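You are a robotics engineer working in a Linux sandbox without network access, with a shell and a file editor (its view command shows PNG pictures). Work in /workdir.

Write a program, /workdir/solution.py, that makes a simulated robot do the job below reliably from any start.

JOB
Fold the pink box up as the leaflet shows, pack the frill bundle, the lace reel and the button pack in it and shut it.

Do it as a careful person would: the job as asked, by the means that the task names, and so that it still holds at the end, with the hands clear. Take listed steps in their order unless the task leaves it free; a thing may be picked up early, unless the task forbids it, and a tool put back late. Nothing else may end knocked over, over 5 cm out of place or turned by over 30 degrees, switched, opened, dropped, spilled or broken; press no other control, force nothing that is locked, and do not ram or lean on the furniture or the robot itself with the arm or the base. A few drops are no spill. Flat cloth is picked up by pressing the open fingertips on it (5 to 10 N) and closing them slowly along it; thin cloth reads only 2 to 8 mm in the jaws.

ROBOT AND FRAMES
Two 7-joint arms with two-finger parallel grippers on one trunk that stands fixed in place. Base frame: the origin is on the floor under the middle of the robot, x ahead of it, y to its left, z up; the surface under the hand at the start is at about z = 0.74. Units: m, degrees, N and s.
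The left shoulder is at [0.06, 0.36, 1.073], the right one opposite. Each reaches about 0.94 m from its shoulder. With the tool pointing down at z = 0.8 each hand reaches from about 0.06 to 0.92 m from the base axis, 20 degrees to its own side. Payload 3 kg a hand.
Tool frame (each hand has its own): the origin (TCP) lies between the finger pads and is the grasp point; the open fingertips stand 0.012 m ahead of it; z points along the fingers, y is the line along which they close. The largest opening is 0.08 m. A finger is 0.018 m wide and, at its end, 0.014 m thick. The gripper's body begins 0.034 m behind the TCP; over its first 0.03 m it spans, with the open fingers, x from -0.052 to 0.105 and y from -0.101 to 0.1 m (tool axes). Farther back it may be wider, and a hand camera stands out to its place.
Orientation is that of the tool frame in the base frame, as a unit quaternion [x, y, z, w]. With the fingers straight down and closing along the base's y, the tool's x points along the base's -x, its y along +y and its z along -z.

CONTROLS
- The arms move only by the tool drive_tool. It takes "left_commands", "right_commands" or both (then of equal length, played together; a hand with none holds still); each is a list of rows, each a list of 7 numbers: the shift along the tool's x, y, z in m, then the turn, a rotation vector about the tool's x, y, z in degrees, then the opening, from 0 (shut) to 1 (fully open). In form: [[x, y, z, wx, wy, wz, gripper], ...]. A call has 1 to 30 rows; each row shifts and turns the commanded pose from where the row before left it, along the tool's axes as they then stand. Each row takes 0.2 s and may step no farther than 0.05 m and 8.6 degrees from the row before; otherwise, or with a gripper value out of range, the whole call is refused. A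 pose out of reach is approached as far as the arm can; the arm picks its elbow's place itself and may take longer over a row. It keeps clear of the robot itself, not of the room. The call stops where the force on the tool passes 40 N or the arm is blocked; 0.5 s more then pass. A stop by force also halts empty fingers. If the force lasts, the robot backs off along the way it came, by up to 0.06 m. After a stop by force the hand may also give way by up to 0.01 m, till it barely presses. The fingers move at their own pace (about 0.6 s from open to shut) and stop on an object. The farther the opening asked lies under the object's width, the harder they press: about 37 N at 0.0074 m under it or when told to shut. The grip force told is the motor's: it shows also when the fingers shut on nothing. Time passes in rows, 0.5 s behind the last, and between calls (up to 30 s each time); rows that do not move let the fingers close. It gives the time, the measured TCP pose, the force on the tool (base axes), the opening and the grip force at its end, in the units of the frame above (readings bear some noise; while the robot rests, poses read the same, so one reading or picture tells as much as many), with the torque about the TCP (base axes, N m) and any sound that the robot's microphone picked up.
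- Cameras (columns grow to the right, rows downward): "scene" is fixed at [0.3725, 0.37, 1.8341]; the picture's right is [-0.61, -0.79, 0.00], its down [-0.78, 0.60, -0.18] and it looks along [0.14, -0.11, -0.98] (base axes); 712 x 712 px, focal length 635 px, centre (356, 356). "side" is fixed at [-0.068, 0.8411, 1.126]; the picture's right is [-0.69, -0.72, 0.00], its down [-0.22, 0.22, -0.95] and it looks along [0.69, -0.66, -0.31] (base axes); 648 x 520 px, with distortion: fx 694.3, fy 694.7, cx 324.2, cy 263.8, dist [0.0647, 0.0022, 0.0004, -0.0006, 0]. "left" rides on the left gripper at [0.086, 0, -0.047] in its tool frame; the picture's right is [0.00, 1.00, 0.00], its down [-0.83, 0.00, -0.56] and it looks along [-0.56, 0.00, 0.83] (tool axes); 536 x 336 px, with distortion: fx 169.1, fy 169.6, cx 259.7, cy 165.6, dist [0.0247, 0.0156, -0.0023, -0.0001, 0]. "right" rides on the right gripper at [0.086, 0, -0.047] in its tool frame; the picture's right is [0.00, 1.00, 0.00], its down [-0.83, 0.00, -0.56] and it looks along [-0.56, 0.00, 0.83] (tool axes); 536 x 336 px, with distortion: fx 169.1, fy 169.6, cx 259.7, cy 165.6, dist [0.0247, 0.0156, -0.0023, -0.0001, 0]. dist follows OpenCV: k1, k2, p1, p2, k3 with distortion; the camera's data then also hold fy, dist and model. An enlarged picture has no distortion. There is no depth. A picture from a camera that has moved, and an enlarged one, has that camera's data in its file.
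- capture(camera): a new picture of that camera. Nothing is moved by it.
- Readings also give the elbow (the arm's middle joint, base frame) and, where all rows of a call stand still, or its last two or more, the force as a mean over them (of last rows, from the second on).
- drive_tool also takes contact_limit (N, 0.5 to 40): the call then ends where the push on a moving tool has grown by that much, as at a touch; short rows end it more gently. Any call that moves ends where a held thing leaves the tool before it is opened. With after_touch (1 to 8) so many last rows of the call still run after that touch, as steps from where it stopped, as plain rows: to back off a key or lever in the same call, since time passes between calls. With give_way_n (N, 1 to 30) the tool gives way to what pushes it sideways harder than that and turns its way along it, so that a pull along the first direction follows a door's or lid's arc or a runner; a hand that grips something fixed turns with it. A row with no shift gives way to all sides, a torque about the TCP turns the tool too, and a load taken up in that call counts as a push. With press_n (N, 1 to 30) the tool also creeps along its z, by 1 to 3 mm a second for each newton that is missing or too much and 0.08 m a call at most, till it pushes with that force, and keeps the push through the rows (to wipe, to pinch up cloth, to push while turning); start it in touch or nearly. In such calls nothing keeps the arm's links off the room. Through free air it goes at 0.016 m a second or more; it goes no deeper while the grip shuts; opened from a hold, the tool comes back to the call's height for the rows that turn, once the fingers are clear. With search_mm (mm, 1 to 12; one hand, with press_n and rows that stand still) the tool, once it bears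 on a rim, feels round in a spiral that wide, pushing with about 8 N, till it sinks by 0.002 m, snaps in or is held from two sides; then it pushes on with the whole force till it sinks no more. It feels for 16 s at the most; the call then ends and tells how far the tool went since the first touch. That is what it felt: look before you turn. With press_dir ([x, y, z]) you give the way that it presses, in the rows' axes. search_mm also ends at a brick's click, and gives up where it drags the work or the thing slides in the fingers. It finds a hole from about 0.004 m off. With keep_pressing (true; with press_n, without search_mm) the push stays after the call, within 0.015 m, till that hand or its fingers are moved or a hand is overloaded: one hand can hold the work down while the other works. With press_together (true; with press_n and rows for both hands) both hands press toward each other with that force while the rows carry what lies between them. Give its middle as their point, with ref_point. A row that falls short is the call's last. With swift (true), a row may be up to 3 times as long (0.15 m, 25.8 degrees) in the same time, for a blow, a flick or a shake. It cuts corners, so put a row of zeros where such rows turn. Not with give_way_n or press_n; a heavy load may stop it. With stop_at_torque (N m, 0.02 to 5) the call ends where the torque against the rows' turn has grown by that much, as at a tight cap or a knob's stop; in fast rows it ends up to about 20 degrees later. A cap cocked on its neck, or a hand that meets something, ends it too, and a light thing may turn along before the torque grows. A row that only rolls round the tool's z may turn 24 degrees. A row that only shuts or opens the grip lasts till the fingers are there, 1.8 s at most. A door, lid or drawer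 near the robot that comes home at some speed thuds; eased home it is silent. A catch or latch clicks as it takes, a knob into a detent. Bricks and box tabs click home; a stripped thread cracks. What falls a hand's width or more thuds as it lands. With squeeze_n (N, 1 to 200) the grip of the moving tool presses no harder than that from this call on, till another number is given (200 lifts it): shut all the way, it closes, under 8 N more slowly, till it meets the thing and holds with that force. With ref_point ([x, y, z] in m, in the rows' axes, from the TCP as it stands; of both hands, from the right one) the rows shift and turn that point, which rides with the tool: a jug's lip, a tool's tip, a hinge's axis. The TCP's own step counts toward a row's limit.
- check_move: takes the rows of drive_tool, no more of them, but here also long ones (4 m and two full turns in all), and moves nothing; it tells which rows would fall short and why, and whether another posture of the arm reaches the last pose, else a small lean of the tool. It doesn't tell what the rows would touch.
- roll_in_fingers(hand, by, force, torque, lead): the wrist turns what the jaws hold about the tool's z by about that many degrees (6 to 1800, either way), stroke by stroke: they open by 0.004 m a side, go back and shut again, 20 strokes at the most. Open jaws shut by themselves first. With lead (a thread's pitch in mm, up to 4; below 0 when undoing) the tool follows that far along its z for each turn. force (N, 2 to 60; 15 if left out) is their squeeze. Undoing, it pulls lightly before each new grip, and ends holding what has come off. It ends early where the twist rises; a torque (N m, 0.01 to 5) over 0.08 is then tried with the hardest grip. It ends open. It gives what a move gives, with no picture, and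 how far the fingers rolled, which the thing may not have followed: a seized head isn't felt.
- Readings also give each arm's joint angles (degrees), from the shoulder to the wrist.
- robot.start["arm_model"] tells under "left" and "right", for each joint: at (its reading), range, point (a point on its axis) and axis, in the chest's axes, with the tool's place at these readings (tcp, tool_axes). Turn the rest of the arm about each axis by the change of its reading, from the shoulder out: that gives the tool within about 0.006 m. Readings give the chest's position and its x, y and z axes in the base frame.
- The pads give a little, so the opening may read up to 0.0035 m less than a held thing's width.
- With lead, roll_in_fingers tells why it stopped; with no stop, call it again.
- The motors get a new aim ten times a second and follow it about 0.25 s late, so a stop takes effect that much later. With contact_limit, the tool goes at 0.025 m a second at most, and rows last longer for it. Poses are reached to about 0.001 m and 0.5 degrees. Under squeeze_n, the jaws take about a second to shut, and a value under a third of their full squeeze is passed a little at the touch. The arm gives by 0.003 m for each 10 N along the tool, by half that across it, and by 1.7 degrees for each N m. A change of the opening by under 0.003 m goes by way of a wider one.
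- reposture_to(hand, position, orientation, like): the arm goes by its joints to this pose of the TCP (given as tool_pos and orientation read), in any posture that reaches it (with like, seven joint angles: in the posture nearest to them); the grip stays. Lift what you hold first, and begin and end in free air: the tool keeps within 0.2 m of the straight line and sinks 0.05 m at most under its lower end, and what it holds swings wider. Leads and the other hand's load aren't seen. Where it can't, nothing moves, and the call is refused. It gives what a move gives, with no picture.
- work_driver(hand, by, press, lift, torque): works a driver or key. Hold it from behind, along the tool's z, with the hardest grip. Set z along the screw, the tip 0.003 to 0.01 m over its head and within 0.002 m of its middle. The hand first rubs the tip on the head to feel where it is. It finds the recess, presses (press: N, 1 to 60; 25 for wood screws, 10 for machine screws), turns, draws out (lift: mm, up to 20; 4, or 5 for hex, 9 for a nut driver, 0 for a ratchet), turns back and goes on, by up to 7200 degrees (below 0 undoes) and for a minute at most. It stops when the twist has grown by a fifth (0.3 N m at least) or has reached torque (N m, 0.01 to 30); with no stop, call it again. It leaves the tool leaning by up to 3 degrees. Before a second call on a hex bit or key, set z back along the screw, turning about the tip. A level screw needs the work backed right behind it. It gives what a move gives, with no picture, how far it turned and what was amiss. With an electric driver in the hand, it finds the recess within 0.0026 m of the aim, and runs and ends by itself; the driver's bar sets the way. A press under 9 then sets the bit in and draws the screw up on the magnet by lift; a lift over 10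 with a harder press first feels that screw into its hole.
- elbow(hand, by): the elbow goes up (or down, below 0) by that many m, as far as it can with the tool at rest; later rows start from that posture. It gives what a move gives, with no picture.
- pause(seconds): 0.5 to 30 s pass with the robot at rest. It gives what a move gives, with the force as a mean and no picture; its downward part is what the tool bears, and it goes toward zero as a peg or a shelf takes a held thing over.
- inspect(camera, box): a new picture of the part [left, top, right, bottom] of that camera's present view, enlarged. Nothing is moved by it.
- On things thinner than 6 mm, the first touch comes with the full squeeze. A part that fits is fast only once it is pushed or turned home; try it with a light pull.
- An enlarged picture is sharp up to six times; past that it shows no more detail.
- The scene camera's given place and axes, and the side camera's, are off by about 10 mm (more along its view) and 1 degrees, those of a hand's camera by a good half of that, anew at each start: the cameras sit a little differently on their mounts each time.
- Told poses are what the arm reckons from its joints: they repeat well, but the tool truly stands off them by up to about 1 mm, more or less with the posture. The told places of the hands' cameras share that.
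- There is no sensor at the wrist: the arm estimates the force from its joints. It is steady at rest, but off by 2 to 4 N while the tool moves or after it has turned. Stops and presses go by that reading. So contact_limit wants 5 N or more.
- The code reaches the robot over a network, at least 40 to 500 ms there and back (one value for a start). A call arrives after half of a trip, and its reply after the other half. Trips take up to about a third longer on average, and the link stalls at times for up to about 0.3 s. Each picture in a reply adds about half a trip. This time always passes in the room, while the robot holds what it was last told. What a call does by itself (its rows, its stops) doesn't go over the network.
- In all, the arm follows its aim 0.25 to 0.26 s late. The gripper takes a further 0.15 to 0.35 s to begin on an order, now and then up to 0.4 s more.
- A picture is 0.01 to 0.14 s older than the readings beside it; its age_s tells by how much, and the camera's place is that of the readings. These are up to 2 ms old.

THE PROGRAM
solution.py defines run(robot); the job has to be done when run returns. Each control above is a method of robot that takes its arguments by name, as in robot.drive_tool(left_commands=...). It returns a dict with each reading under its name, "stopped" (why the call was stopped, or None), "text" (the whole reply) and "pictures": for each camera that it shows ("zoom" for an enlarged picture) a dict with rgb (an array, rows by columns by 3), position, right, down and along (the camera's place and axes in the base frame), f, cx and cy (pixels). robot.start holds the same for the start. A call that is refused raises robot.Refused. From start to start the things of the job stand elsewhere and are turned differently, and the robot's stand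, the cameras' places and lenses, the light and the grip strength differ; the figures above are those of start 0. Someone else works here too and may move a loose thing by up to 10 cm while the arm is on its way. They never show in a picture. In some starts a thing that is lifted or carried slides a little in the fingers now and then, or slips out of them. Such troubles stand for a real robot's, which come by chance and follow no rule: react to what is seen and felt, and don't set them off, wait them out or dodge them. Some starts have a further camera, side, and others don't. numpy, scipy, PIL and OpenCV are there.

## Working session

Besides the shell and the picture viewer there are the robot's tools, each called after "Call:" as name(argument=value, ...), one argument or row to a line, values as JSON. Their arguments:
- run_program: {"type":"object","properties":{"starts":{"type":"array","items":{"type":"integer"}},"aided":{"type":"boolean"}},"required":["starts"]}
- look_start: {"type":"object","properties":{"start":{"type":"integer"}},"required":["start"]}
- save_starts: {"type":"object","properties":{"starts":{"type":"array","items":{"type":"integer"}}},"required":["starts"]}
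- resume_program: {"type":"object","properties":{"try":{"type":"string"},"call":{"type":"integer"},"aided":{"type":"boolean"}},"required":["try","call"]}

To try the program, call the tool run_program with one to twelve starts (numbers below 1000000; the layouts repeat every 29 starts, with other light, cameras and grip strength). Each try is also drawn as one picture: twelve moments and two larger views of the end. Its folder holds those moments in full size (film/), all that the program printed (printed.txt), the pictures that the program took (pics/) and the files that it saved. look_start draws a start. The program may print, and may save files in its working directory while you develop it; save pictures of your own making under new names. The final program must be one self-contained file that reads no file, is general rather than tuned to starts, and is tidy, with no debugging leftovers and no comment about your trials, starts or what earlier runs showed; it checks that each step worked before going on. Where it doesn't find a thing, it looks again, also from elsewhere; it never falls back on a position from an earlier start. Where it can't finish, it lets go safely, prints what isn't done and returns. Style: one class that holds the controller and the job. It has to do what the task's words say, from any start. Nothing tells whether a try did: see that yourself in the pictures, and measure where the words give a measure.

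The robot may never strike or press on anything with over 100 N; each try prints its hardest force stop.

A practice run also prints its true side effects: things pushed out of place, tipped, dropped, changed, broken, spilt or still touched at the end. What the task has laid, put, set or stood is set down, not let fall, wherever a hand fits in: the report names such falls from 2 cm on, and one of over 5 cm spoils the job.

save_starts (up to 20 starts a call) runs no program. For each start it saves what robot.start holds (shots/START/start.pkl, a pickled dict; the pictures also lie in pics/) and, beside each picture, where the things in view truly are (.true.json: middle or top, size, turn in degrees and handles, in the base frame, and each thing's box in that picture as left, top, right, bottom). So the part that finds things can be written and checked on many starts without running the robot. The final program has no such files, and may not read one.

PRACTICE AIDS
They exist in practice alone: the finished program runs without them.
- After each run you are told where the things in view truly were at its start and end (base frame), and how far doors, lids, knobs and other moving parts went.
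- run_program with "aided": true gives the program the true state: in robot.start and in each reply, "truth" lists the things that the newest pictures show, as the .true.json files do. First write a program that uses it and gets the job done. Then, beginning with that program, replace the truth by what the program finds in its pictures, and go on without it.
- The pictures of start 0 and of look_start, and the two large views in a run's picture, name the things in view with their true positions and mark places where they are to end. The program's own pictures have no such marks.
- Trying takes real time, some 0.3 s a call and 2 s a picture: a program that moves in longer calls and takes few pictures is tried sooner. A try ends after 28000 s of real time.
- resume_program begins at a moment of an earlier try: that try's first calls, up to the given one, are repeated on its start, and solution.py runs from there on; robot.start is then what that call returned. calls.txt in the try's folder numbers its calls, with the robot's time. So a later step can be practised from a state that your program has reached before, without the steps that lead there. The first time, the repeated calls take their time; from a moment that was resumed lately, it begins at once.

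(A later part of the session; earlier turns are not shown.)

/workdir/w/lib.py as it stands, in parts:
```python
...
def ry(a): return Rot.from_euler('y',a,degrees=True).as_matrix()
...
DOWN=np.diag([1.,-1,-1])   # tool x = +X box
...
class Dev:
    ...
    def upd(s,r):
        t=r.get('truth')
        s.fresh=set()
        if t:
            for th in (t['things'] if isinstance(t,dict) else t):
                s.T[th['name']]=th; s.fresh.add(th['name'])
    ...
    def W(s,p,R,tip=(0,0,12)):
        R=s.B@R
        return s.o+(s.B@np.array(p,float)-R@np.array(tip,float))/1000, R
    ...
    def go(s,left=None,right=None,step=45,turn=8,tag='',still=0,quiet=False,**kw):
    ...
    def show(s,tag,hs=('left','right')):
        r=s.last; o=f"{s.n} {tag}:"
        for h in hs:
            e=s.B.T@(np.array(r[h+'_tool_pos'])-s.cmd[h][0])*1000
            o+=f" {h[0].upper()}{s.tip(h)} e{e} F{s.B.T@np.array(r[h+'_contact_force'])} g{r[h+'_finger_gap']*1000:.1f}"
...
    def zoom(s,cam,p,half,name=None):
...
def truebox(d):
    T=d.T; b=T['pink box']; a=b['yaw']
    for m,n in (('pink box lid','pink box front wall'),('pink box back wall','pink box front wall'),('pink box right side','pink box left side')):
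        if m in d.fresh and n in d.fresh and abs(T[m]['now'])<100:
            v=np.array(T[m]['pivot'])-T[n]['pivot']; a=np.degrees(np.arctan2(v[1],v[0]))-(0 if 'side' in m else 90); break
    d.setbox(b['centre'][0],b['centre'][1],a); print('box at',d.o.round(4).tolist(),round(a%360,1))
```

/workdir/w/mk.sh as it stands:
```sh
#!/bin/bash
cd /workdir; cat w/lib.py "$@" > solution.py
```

```bash
cd /workdir; ls; cat w/lib.py; cat w/e7.py; ls runs
```

```text
pics
runs
shots
solution.py
start0
w
import numpy as np, pickle
from scipy.spatial.transform import Rotation as Rot
from PIL import Image
np.set_printoptions(precision=1, suppress=True, linewidth=200)
def rx(a): return Rot.from_euler('x',a,degrees=True).as_matrix()
def ry(a): return Rot.from_euler('y',a,degrees=True).as_matrix()
def rz(a): return Rot.from_euler('z',a,degrees=True).as_matrix()
DOWN=np.diag([1.,-1,-1])   # tool x = +X box
SH={'right side':'Rs','left side':'Ls','right front ear':'Rfe','left front ear':'Lfe','right back ear':'Rbe','left back ear':'Lbe','front wall':'fw','wall top':'wt','inner wall':'iw','back wall':'bw','lid':'lid','lid flap':'flap','right lid wing':'Rw','left lid wing':'Lw'}
class Dev:
    def __init__(s, robot, box=None):
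        s.r=robot; s.last=robot.start; s.n=0
        s.cmd={}; s.g={}
        for h in ('left','right'):
            s.sync(h); s.g[h]=min(1,max(0,s.last[h+'_finger_gap']/0.08))
        s.T={}
        s.upd(robot.start)
        if box: s.setbox(*box)
    def upd(s,r):
        t=r.get('truth')
        s.fresh=set()
        if t:
            for th in (t['things'] if isinstance(t,dict) else t):
                s.T[th['name']]=th; s.fresh.add(th['name'])
    def setbox(s,x,y,yaw):
        s.o=np.array([x,y,0.74]); s.B=rz(yaw)
    def sync(s,h):
        s.cmd[h]=(np.array(s.last[h+'_tool_pos']),Rot.from_quat(s.last[h+'_orientation']).as_matrix())
    def W(s,p,R,tip=(0,0,12)):
        R=s.B@R
        return s.o+(s.B@np.array(p,float)-R@np.array(tip,float))/1000, R
    def tip(s,h,tip=(0,0,12)):
        p=np.array(s.last[h+'_tool_pos']);R=Rot.from_quat(s.last[h+'_orientation']).as_matrix()
        return s.B.T@((p-s.o)*1000+R@np.array(tip,float))
    def rows(s,h,wps,step,turn):
        p,R=s.cmd[h]; g=s.g[h]; out=[]
        for w in wps:
            q,Q=w[0],w[1]; g2=w[2] if len(w)>2 and w[2] is not None else g
            rv=Rot.from_matrix(R.T@Q).as_rotvec(degrees=True)
            n=max(1,int(np.ceil(max(np.linalg.norm(q-p)*1000/step,np.linalg.norm(rv)/turn)-1e-6)))
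            for i in range(1,n+1):
                out.append((p+(q-p)*i/n,R@Rot.from_rotvec(rv*i/n,degrees=True).as_matrix(),g2))
            p,R,g=q,Q,g2
        return out
    def go(s,left=None,right=None,step=45,turn=8,tag='',still=0,quiet=False,**kw):
        P={h:s.rows(h,w,step,turn) for h,w in (('left',left),('right',right)) if w}
        n=max(len(v) for v in P.values())+still
        for v in P.values(): v+= [v[-1]]*(n-len(v))
        for i in range(0,n,30):
            a={}
            for h,v in P.items():
                p,R=s.cmd[h]; rows=[]
                for q,Q,g in v[i:i+30]:
                    rows.append([float(x) for x in (*(R.T@(q-p)),*Rot.from_matrix(R.T@Q).as_rotvec(degrees=True),g)]); p,R=q,Q
                s.cmd[h]=(p,R); s.g[h]=g; a[h+'_commands']=rows
            s.last=s.r.drive_tool(**a,**kw); s.upd(s.last); s.n+=1
            known=('t:','left_','right_','chest','left joints','right joints','stop')
            ex=[l for l in s.last['text'].split('\n') if not l.startswith(known)]
            if ex: print('   !!',' / '.join(ex)[:400])
            if any('short' in l for l in ex):
                for h in P: s.sync(h)
                break
            if s.last['stopped'] or 'press_n' in kw:
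                for h in P: s.sync(h)
                if s.last['stopped']: break
        if not quiet: s.show(tag,list(P))
        return s.last
    def ang(s):
        o=' '.join(f"{v}={s.T['pink box '+k]['now']:.0f}" for k,v in SH.items() if 'pink box '+k in s.fresh and abs(s.T['pink box '+k]['now'])>0.4)
        if 'pink box' in s.fresh:
            b=s.T['pink box']; d=s.B.T@(np.array(b['centre'])-s.o)*1000
            o+=f" |box {d[0]:.0f},{d[1]:.0f},{d[2]:.0f} y{b['yaw']:.0f} t{b['tilt']:.0f}"
        return o
    def show(s,tag,hs=('left','right')):
        r=s.last; o=f"{s.n} {tag}:"
        for h in hs:
            e=s.B.T@(np.array(r[h+'_tool_pos'])-s.cmd[h][0])*1000
            o+=f" {h[0].upper()}{s.tip(h)} e{e} F{s.B.T@np.array(r[h+'_contact_force'])} g{r[h+'_finger_gap']*1000:.1f}"
        ex={k:v for k,v in r.items() if not k.startswith(('left','right','chest')) and k not in ('text','t','truth','pictures','stopped','taken') and not k.startswith('stop')}
        print(' '.join(o.split()).replace('[ ','['),s.ang(),(r['stopped'] or '')[:75])
    def zoom(s,cam,p,half,name=None):
        if not hasattr(s,'cams'): s.cams={}
        if cam not in s.cams or cam in ('left','right'):
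            c=s.r.start.get('pictures',{}).get(cam) if cam in ('scene','side') else None
            if c is None: c=s.r.capture(camera=cam)['pictures'][cam]; s.n+=1
            s.cams[cam]=c
        c=s.cams[cam]; q=s.o+s.B@np.array(p,float)/1000-c['position']; z=q@c['along']
        u=q@c['right']/z*c['f']+c['cx']; v=q@c['down']/z*c['f']+c['cy']; d=half/1000/z*c['f']
        H,Wd=c['rgb'].shape[:2]; e=d*H/Wd
        r=s.r.inspect(camera=cam,box=[int(max(0,u-d)),int(max(0,v-e)),int(min(Wd,u+d)),int(min(H,v+e))]); s.upd(r); s.n+=1
        return r['pictures']['zoom']
def truebox(d):
    T=d.T; b=T['pink box']; a=b['yaw']
    for m,n in (('pink box lid','pink box front wall'),('pink box back wall','pink box front wall'),('pink box right side','pink box left side')):
        if m in d.fresh and n in d.fresh and abs(T[m]['now'])<100:
            v=np.array(T[m]['pivot'])-T[n]['pivot']; a=np.degrees(np.arctan2(v[1],v[0]))-(0 if 'side' in m else 90); break
    d.setbox(b['centre'][0],b['centre'][1],a); print('box at',d.o.round(4).tolist(),round(a%360,1))
def run(robot):
    d=Dev(robot); truebox(d)
    d.go(left=[d.W((0,50,150),DOWN),d.W((0,50,8),DOWN)],right=[d.W((150,400,250),DOWN)],quiet=True)
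    d.go(left=[d.W((0,50,-0.5),DOWN)],step=1.5,still=2,tag='press')
    d.setbox(0.47,0.08,180)
    d.go(left=[d.W((0,50,-0.5),DOWN)],step=10,turn=3,tag='drag')
    d.go(left=[d.W((0,50,60),DOWN)],tag='up')
    d.zoom('scene',(0,0,0),300); truebox(d)
    def P(s,th,r,beta,y,dz=0):
        a=np.radians(th)
        return d.W((s*(101.5+r*np.cos(a)),y,1.0+dz+r*np.sin(a)),ry(s*beta)@DOWN,(-9*s,0,12))
    def both(seq,**kw):
        d.go(left=[P(-1,*q[:3],-25,*q[3:]) for q in seq],right=[P(1,*q[:3],25,*q[3:]) for q in seq],**kw)
    d.go(left=[d.W((-165,-25,60),DOWN)],quiet=True)
    both([(0,58,0,60),(0,58,0,10)],quiet=True)
    d.zoom('side',(0,0,100),280)
    both([(0,58,0,0)],step=3,tag='down')
    both([(0,47,0,0)],step=1.5,tag='squeeze')
    both([(a,47,0) for a in range(8,49,8)],tag='arc')
    d.zoom('side',(0,0,50),220)
    both([(48,62,0),(20,66,10)],step=8,tag='rel')
    for A in (70,90,105,115,125):
        a0=d.T['pink box right side']['now']
        if a0<15: return
        if a0<60: both([(a0-15,64,20),(a0-15,44,20)],quiet=True,step=8); a1=a0-15
        else: a1=a0-10
        both([(a,44-14*(a-a1)/(A-a1),20) for a in np.linspace(a1,A,8)],tag='to%d'%A)
        both([(a,32,20) for a in np.linspace(A,A-45,5)],tag='back')
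    d.zoom('side',(0,0,50),220)
    d.last=robot.pause(seconds=30); d.upd(d.last); d.show('30s')
003_start12
004_start12
005_start12
006_start12
007_start12
008_start12
009_start12
010_start12
011_start12
012_start12
013_start12
014_start12
015_start12
```

```bash
cd /workdir; head -60 runs/015_start12/printed.txt; cat shots/12/*scene*.true.json | head -150
```

```text
box at [0.527, 0.117, 0.74] 181.3
2 press: L[0.4 50.2 3.4] e[0.5 0.2 3.9] F[3.6 -3. 9.5] g79.8  |box 0,0,1 y-179 t0 
3 drag: L[-27.2 34.8 3.4] e[0. 0. 0.] F[2. -1.9 1.7] g80.1  |box -42,-27,2 y-179 t0 stopped in row 6 (left hand): the force on the tool passed its limit at 40 
4 up: L[0.1 50.1 59.8] e[0.1 0.1 -0.2] F[-0.2 0.1 -1. ] g80.1  |box -42,-27,1 y-179 t0 
box at [0.512, 0.107, 0.74] 181.3
9 down: L[-168. -24.9 1.1] e[0.5 0.1 0.1] F[0.6 0.3 0.3] g80.1 R[167. 25.6 0.8] e[-1.5 0.6 -0.2] F[-1.5 0.7 1.3] g80.1  |box 0,0,1 y-179 t0 
10 squeeze: L[-164. -27.1 4.2] e[-6.4 -2.1 3.2] F[-14.9 -2.9 -0.9] g80.1 R[162. 25.2 0.7] e[4.4 0.2 -0.3] F[17.1 5.1 4.3] g80.1 Ls=1 |box -1,-1,2 y-178 t0 
11 arc: L[-147.1 -26.9 42. ] e[-5. -1.9 6.1] F[-10.9 -2.3 5.2] g80.1 R[145.8 25.7 37.7] e[3.8 0.6 1.8] F[15.2 7. 9. ] g80.1 Rs=44 Ls=50 fw=0 |box -3,0,1 y-178 t0 
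13 rel: L[-171.9 -25.3 23.1] e[0.5 -0.3 1.1] F[0.9 -0. 4. ] g80.1 R[170.2 25.6 21.9] e[-2.1 0.6 -0.1] F[-1.7 3.3 -0.7] g80.1 Rs=18 Ls=22 |box -1,0,2 y-178 t0 
15 to70: L[-169. -25.9 4.6] e[0. 0. 0.] F[-0.7 -1.1 0.1] g80.1 R[167.3 26. 3.3] e[0. 0. 0.] F[2.3 2.1 4.3] g80.1 Rs=18 Ls=22 |box -1,0,2 y-178 t0 stopped in row 2 (right hand): the force on the tool passed its limit at 40
16 back: L[-138.7 -25.2 11.8] e[0.2 -0.2 0.4] F[0.1 -1.2 1.2] g80.1 R[139.4 24. 11.5] e[0.5 -0.9 0.1] F[-1. 4.1 -0.4] g80.1 Rs=23 Ls=66 |box -17,0,2 y-179 t0 
18 to90: L[-110.7 -24.8 29.2] e[-0.6 0.1 1.3] F[-3.4 1.4 0.6] g80.1 R[111. 23.9 29.5] e[1.1 -1.1 1.6] F[5.2 3.4 0.9] g80.1 Rs=58 Ls=128 Rw=1 |box -23,2,1 y-178 t0 
19 back: L[-132. -24.7 20.5] e[0.6 0.2 -0. ] F[-0.7 -0.7 0.3] g80.1 R[132.2 24.1 21.3] e[-0.3 -0.8 0.8] F[-0.1 2.2 0.4] g80.1 Rs=36 Ls=77 Rw=1 |box -15,2,4 y-179 t1 
21 to105: L[-101.2 -24.3 27.1] e[1. 0.6 0.2] F[-0.7 -0.7 0.1] g80.1 R[102. 24.4 27.6] e[-0.2 -0.5 0.7] F[1.9 3.3 1.6] g80.1 Rs=28 Ls=68 Rw=1 |box 24,5,1 y-177 t0 
22 back: L[-125.6 -25. 25.8] e[0.3 -0. 0.2] F[0.3 -1.5 0.6] g80.1 R[125.9 24.3 26.1] e[0. -0.6 0.5] F[-1.7 3.6 0.3] g80.1 Rs=28 Ls=66 Rw=1 |box 24,5,2 y-177 t0 
24 to115: L[-96.6 -25.4 25.5] e[0.7 -0.4 0.4] F[1. 0.4 0.6] g80.1 R[97.3 24.1 24.8] e[0.1 -0.8 -0.3] F[1.7 3.2 0.5] g80.1 Rs=19 Ls=60 Lfe=-1 Rw=1 |box 35,17,2 y-179 t0 
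25 back: L[-119.9 -25.1 28.3] e[1. -0.1 0.3] F[0.9 -0. 1.8] g80.1 R[120.9 24.7 28.6] e[0.1 -0.3 0.6] F[-2.1 2.9 0.5] g80.1 Rs=19 Ls=60 Rw=1 |box 36,17,2 y-179 t0 
27 to125: L[-91.3 -24.9 23.3] e[1.5 0.1 0.8] F[-0.1 0.4 0.4] g80.1 R[92.2 23.6 23. ] e[-0.5 -1.3 0.5] F[2. 2.4 0. ] g80.1 Rs=14 Ls=60 |box 39,15,2 y-178 t0 
28 back: L[-114.6 -24.5 29.5] e[0.9 0.4 0.1] F[1. -0.4 -0.2] g80.1 R[115. 24.6 30.1] e[-0.4 -0.4 0.7] F[-1.4 3.3 -0.2] g80.1 Rs=14 Ls=60 Rw=1 |box 39,15,2 y-178 t0 
29 30s: L[-114.6 -24.6 29.5] e[0.9 0.3 0.1] F[0.7 1.1 0.1] g80.1 R[114.8 24.6 29.9] e[-0.6 -0.3 0.5] F[-0.2 2.7 0. ] g80.1 Rs=14 Ls=60 Rw=1 |box 39,15,2 y-178 t0 cat: 'shots/12/*scene*.true.json': No such file or directory
```

```bash
cd /workdir; ls shots/12 shots/12/* start0/pics pics | head -50; ls w; python3 -c "
import pickle
s=pickle.load(open('shots/12/start.pkl','rb'))
print(s.keys())
"; find . -name '*.true.json' | head -3
```

```text
shots/12/start.pkl

pics:

shots/12:
pics
start.pkl

shots/12/pics:
000_left.json
000_left.png
000_left.true.json
000_right.json
000_right.png
000_right.true.json
000_scene.json
000_scene.png
000_scene.true.json
000_side.json
000_side.png
000_side.true.json

start0/pics:
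000_left.json
000_left.png
000_right.json
000_right.png
000_scene.json
000_scene.png
000_side.json
000_side.png
blank.png
e1.py
e2.py
e3.py
e4.py
e5.py
e6.py
e7.py
geo.py
leaf.png
lib.py
m0.png
m1.png
m2.png
mk.sh
mont.py
rect.npy
rect.png
rect.py
top.py
v.png
v.py
dict_keys(['stopped', 'text', 't', 'left_tool_pos', 'left_orientation', 'left_contact_force', 'left_wrist_torque', 'left_finger_gap', 'left_finger_force', 'left_joint angles', 'left_elbow', 'right_tool_pos', 'right_orientation', 'right_contact_force', 'right_wrist_torque', 'right_finger_gap', 'right_finger_force', 'right_joint angles', 'right_elbow', 'chest position', 'chest axes', 'pictures', 'arm_model'])
./shots/3/pics/000_side.true.json
./shots/3/pics/000_scene.true.json
./shots/3/pics/000_right.true.json
```

View /workdir/start0/pics/000_scene.png

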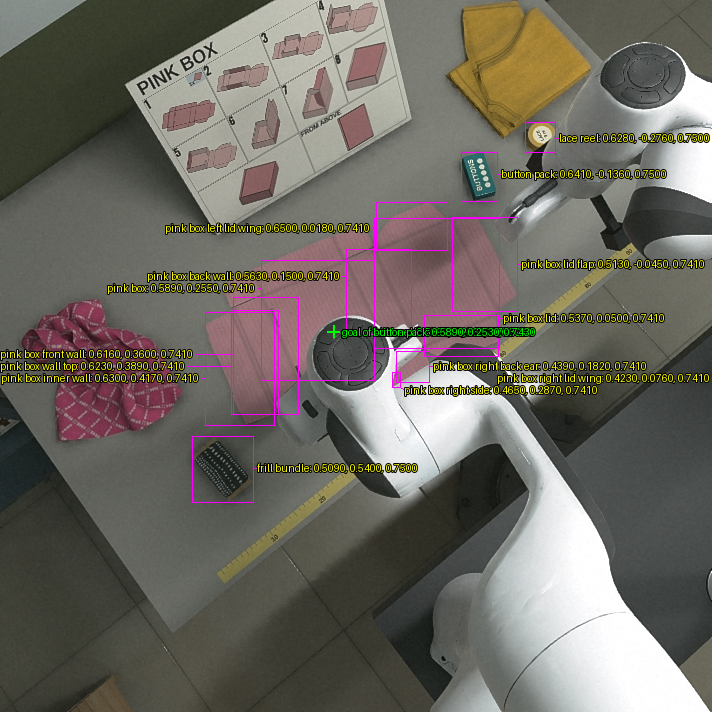

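View /workdir/w/leaf.png

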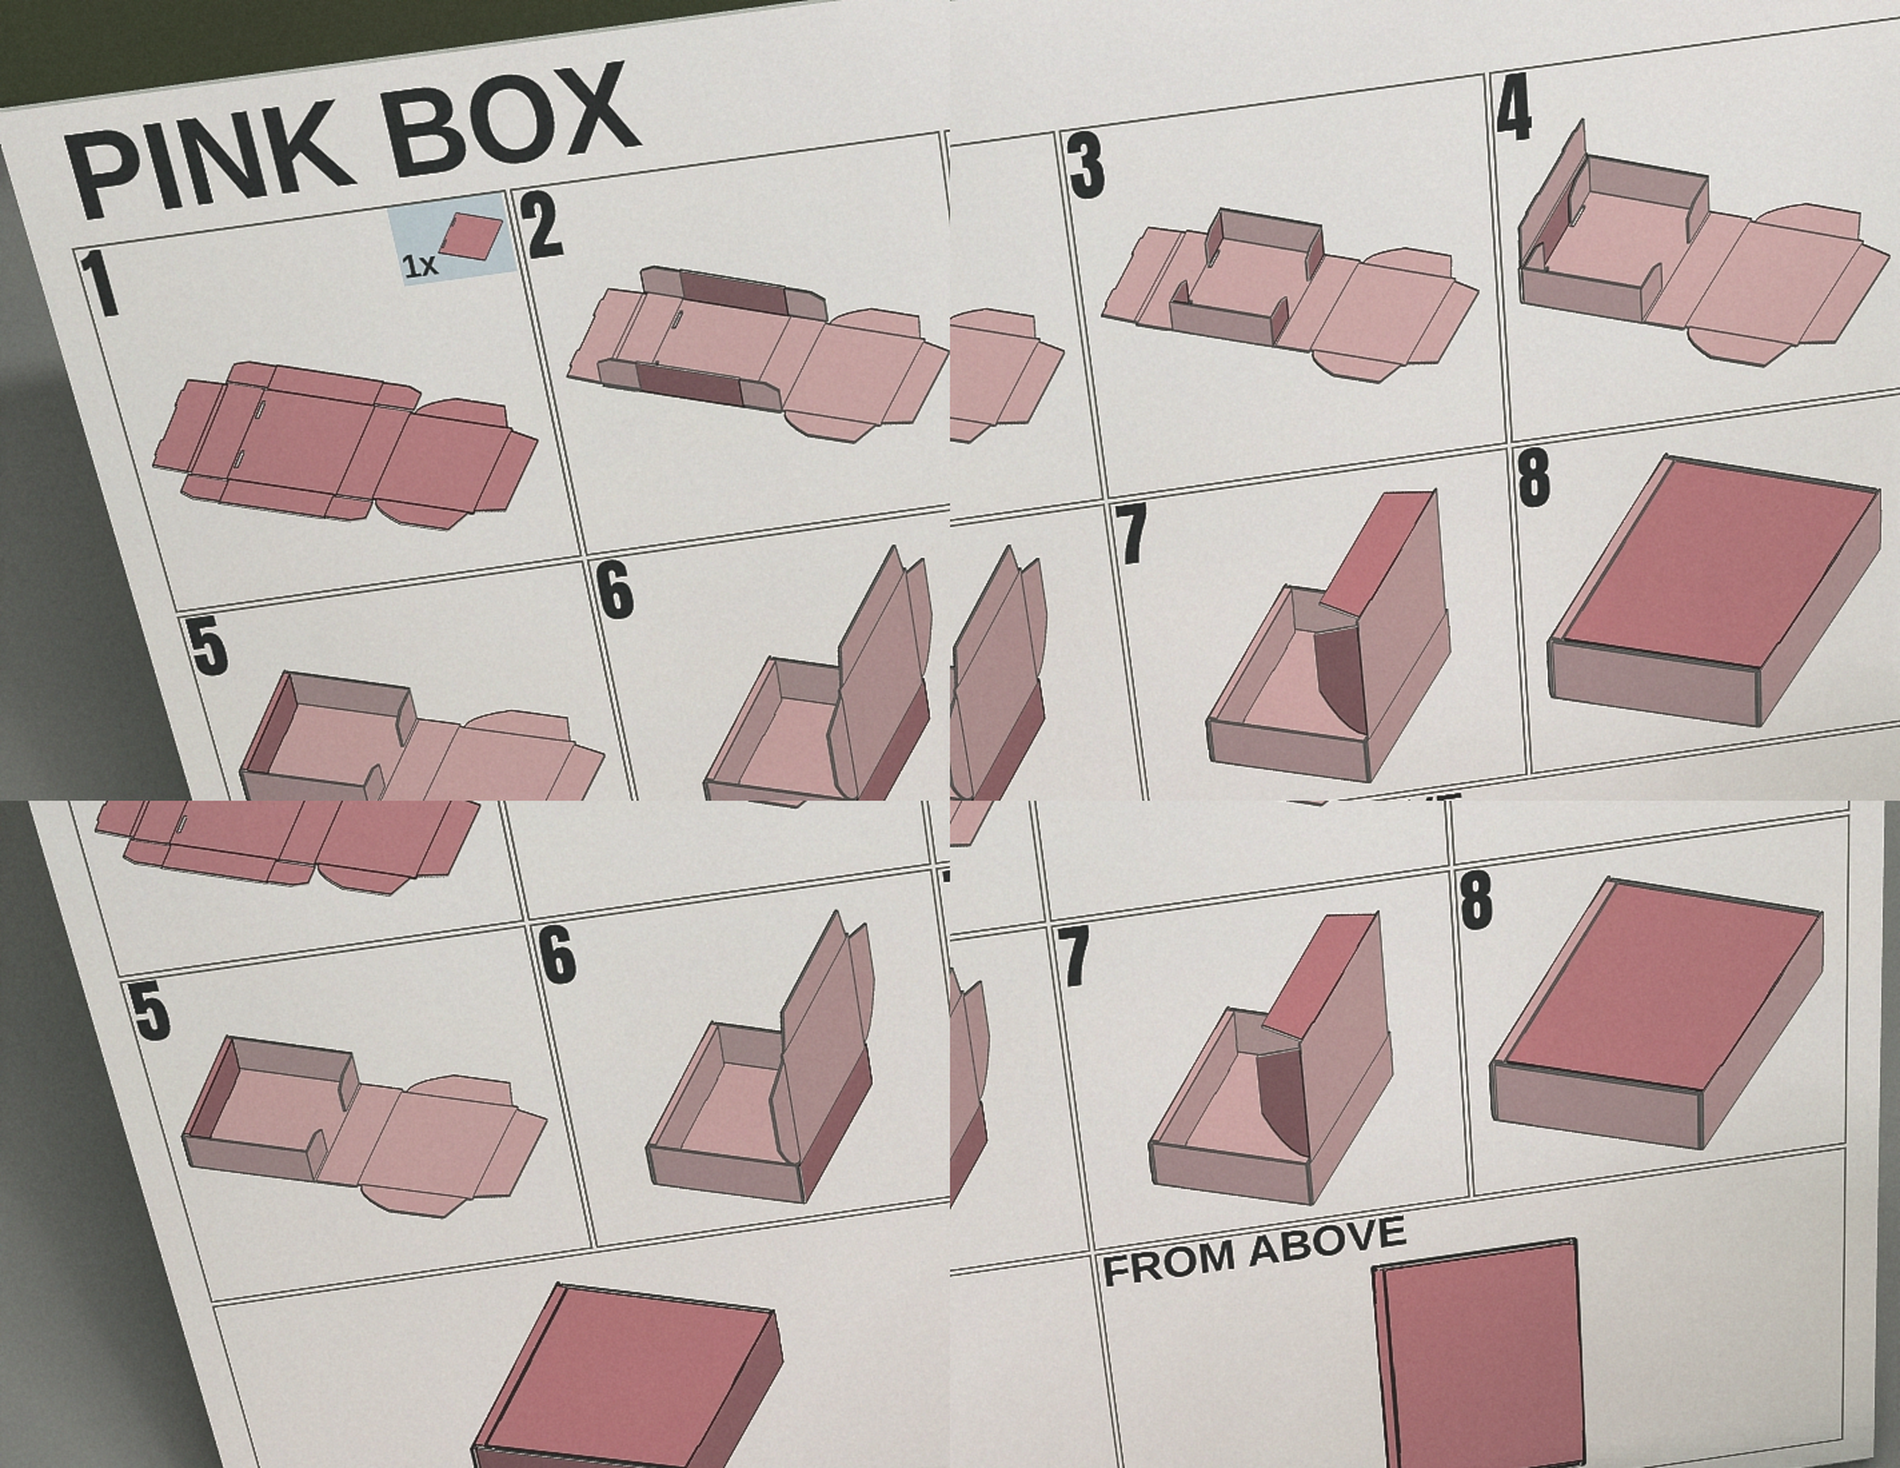

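```bash
cd /workdir; python3 -c "
import json
t=json.load(open('shots/12/pics/000_scene.true.json'))
t=t['things'] if isinstance(t,dict) else t
for x in t: print({k:v for k,v in x.items() if k!='box'})
"
```

```text
{'name': 'pink box', 'centre': [0.527, 0.117, 0.741], 'size': [0.203, 0.163, 0.003], 'yaw': -179.0, 'tilt': 0, 'foot_top_z': [0.74, 0.743]}
{'name': 'frill bundle', 'centre': [0.369, 0.333, 0.75], 'size': [0.1, 0.052, 0.02], 'yaw': -104.0, 'tilt': 0, 'foot_top_z': [0.74, 0.76]}
{'name': 'pink box inside', 'top': [0.527, 0.115, 0.743], 'size': [0.176, 0.126], 'yaw': -179.0}
{'name': 'lace reel', 'centre': [0.513, -0.315, 0.75], 'size': [0.052, 0.052, 0.02], 'yaw': 19.0, 'tilt': 0, 'foot_top_z': [0.74, 0.76]}
{'name': 'button pack', 'centre': [0.411, -0.267, 0.75], 'size': [0.08, 0.04, 0.02], 'yaw': -13.0, 'tilt': 0, 'foot_top_z': [0.74, 0.76]}
{'name': 'pink box lid flap', 'centre': [0.533, -0.193, 0.741], 'handles': [[0.533, -0.208, 0.741]], 'moves': 'turns', 'axis': [-1.0, -0.02, 0.0], 'pivot': [0.533, -0.171, 0.741], 'now': 0.0, 'shut_open': [90.0, 0.0]}
{'name': 'pink box inner wall', 'centre': [0.524, 0.284, 0.741], 'handles': [[0.523, 0.303, 0.741]], 'moves': 'turns', 'axis': [1.0, 0.02, 0.0], 'pivot': [0.524, 0.258, 0.741], 'now': -0.0, 'shut_open': [90.0, 0.0]}
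{'name': 'pink box wall top', 'centre': [0.524, 0.255, 0.741], 'moves': 'turns', 'axis': [1.0, 0.02, 0.0], 'pivot': [0.524, 0.252, 0.741], 'now': -0.0, 'shut_open': [90.0, 0.0]}
{'name': 'pink box front wall', 'centre': [0.525, 0.225, 0.741], 'moves': 'turns', 'axis': [1.0, 0.02, 0.0], 'pivot': [0.525, 0.199, 0.741], 'now': -0.0, 'shut_open': [90.0, 0.0]}
{'name': 'pink box lid', 'centre': [0.531, -0.094, 0.741], 'moves': 'turns', 'axis': [-1.0, -0.02, 0.0], 'pivot': [0.53, -0.018, 0.741], 'now': 0.0, 'shut_open': [90.0, 0.0]}
{'name': 'pink box left lid wing', 'centre': [0.649, -0.095, 0.741], 'handles': [[0.665, -0.107, 0.741]], 'moves': 'turns', 'axis': [0.02, -1.0, 0.0], 'pivot': [0.628, -0.092, 0.741], 'now': 0.0, 'shut_open': [90.0, 0.0]}
{'name': 'pink box right front ear', 'centre': [0.397, 0.222, 0.741], 'handles': [[0.401, 0.245, 0.741]], 'moves': 'turns', 'axis': [1.0, 0.02, 0.0], 'pivot': [0.397, 0.193, 0.741], 'now': -0.0, 'shut_open': [90.0, 0.0]}
{'name': 'pink box left front ear', 'centre': [0.653, 0.227, 0.741], 'handles': [[0.642, 0.249, 0.741]], 'moves': 'turns', 'axis': [1.0, 0.02, 0.0], 'pivot': [0.654, 0.198, 0.741], 'now': -0.0, 'shut_open': [90.0, 0.0]}
{'name': 'pink box right lid wing', 'centre': [0.414, -0.1, 0.741], 'handles': [[0.397, -0.113, 0.741]], 'moves': 'turns', 'axis': [-0.02, 1.0, 0.0], 'pivot': [0.434, -0.096, 0.741], 'now': 0.0, 'shut_open': [90.0, 0.0]}
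{'name': 'pink box back wall', 'centre': [0.529, 0.009, 0.741], 'moves': 'turns', 'axis': [-1.0, -0.02, 0.0], 'pivot': [0.529, 0.035, 0.741], 'now': -0.0, 'shut_open': [90.0, 0.0]}
{'name': 'pink box left back ear', 'centre': [0.657, 0.012, 0.741], 'handles': [[0.647, -0.011, 0.741]], 'moves': 'turns', 'axis': [-1.0, -0.02, 0.0], 'pivot': [0.657, 0.041, 0.741], 'now': 0.0, 'shut_open': [90.0, 0.0]}
```

```bash
cd /workdir; cat > w/e8.py <<'E'
def run(robot):
    d=Dev(robot); truebox(d)
    d.go(left=[d.W((0,50,150),DOWN),d.W((0,50,8),DOWN)],right=[d.W((150,400,250),DOWN)],quiet=True)
    d.go(left=[d.W((0,50,2),DOWN)],step=1.5,still=2,tag='press')
    d.go(left=[d.W((15,50,2),DOWN)],step=3,tag='drag slow')
    d.go(left=[d.W((30,50,2),DOWN)],step=8,tag='drag fast')
    d.go(left=[d.W((30,50,0.5),DOWN)],step=1.5,still=2,tag='press')
    d.go(left=[d.W((15,50,0.5),DOWN)],step=3,tag='drag back')
    d.go(left=[d.W((15,65,0.5),DOWN)],step=3,tag='drag Y')
    d.go(left=[d.W((30,65,0.5),DOWN)],step=3,tag='drag X')
    d.go(left=[d.W((30,65,60),DOWN)],tag='up')
    d.zoom('scene',(0,0,0),300); truebox(d)
    H=ry(-20)@DOWN
    d.go(left=[d.W((-70,0,60),H,(-9,0,12)),d.W((-70,0,8),H,(-9,0,12))],quiet=True)
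    d.go(left=[d.W((-70,0,0),H,(-9,0,12))],step=1.5,quiet=True)
    d.go(left=[d.cmd['left']],still=4,press_n=18,keep_pressing=True,press_dir=list(H.T@[0,0,-1.]),tag='hold')
    def P(th,r,beta,dz=0,s=1,y=0):
        a=np.radians(th)
        return d.W((s*(101.5+r*np.cos(a)+1.33*np.sin(a)),y,1.0+dz+r*np.sin(a)+(1.33*(1-np.cos(a)) if th>0 else 0)),ry(s*beta)@DOWN,(-9*s,0,12))
    d.go(right=[P(0,58,0,80),P(0,58,0,10)],quiet=True)
    d.go(right=[P(0,58,0)],step=3,tag='down')
    d.go(right=[P(0,47.5,0)],step=1.5,tag='squeeze')
    d.go(right=[P(a,47.5,0) for a in range(8,49,8)]+[P(56,47,4),P(64,46,8),P(72,44,12),P(80,42,16),P(90,42,20)],tag='arc',still=2)
    d.zoom('side',(0,0,50),220)
    def rel(A,tag):
        d.go(right=[P(a,42,20) for a in np.linspace(A,A-60,5)]+[P(A-60,55,20)],tag=tag,still=3)
    rel(90,'rel')
    d.go(right=[P(a,42,20) for a in np.linspace(30,90,6)],tag='90 again',still=2)
    d.last=robot.pause(seconds=30); d.upd(d.last); d.show('30s')
    rel(90,'rel')
    for A in (110,130,145,160):
        d.go(right=[P(a,42,20 if a<140 else 10) for a in np.linspace(A-70,A,8)],tag='to %d'%A,still=2)
        d.go(right=[P(a,42,20) for a in np.linspace(A-10,A-75,6)],tag='rel',still=3)
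    d.zoom('side',(0,0,50),220)
E
w/mk.sh w/e8.py
```

```text
(no output)
```

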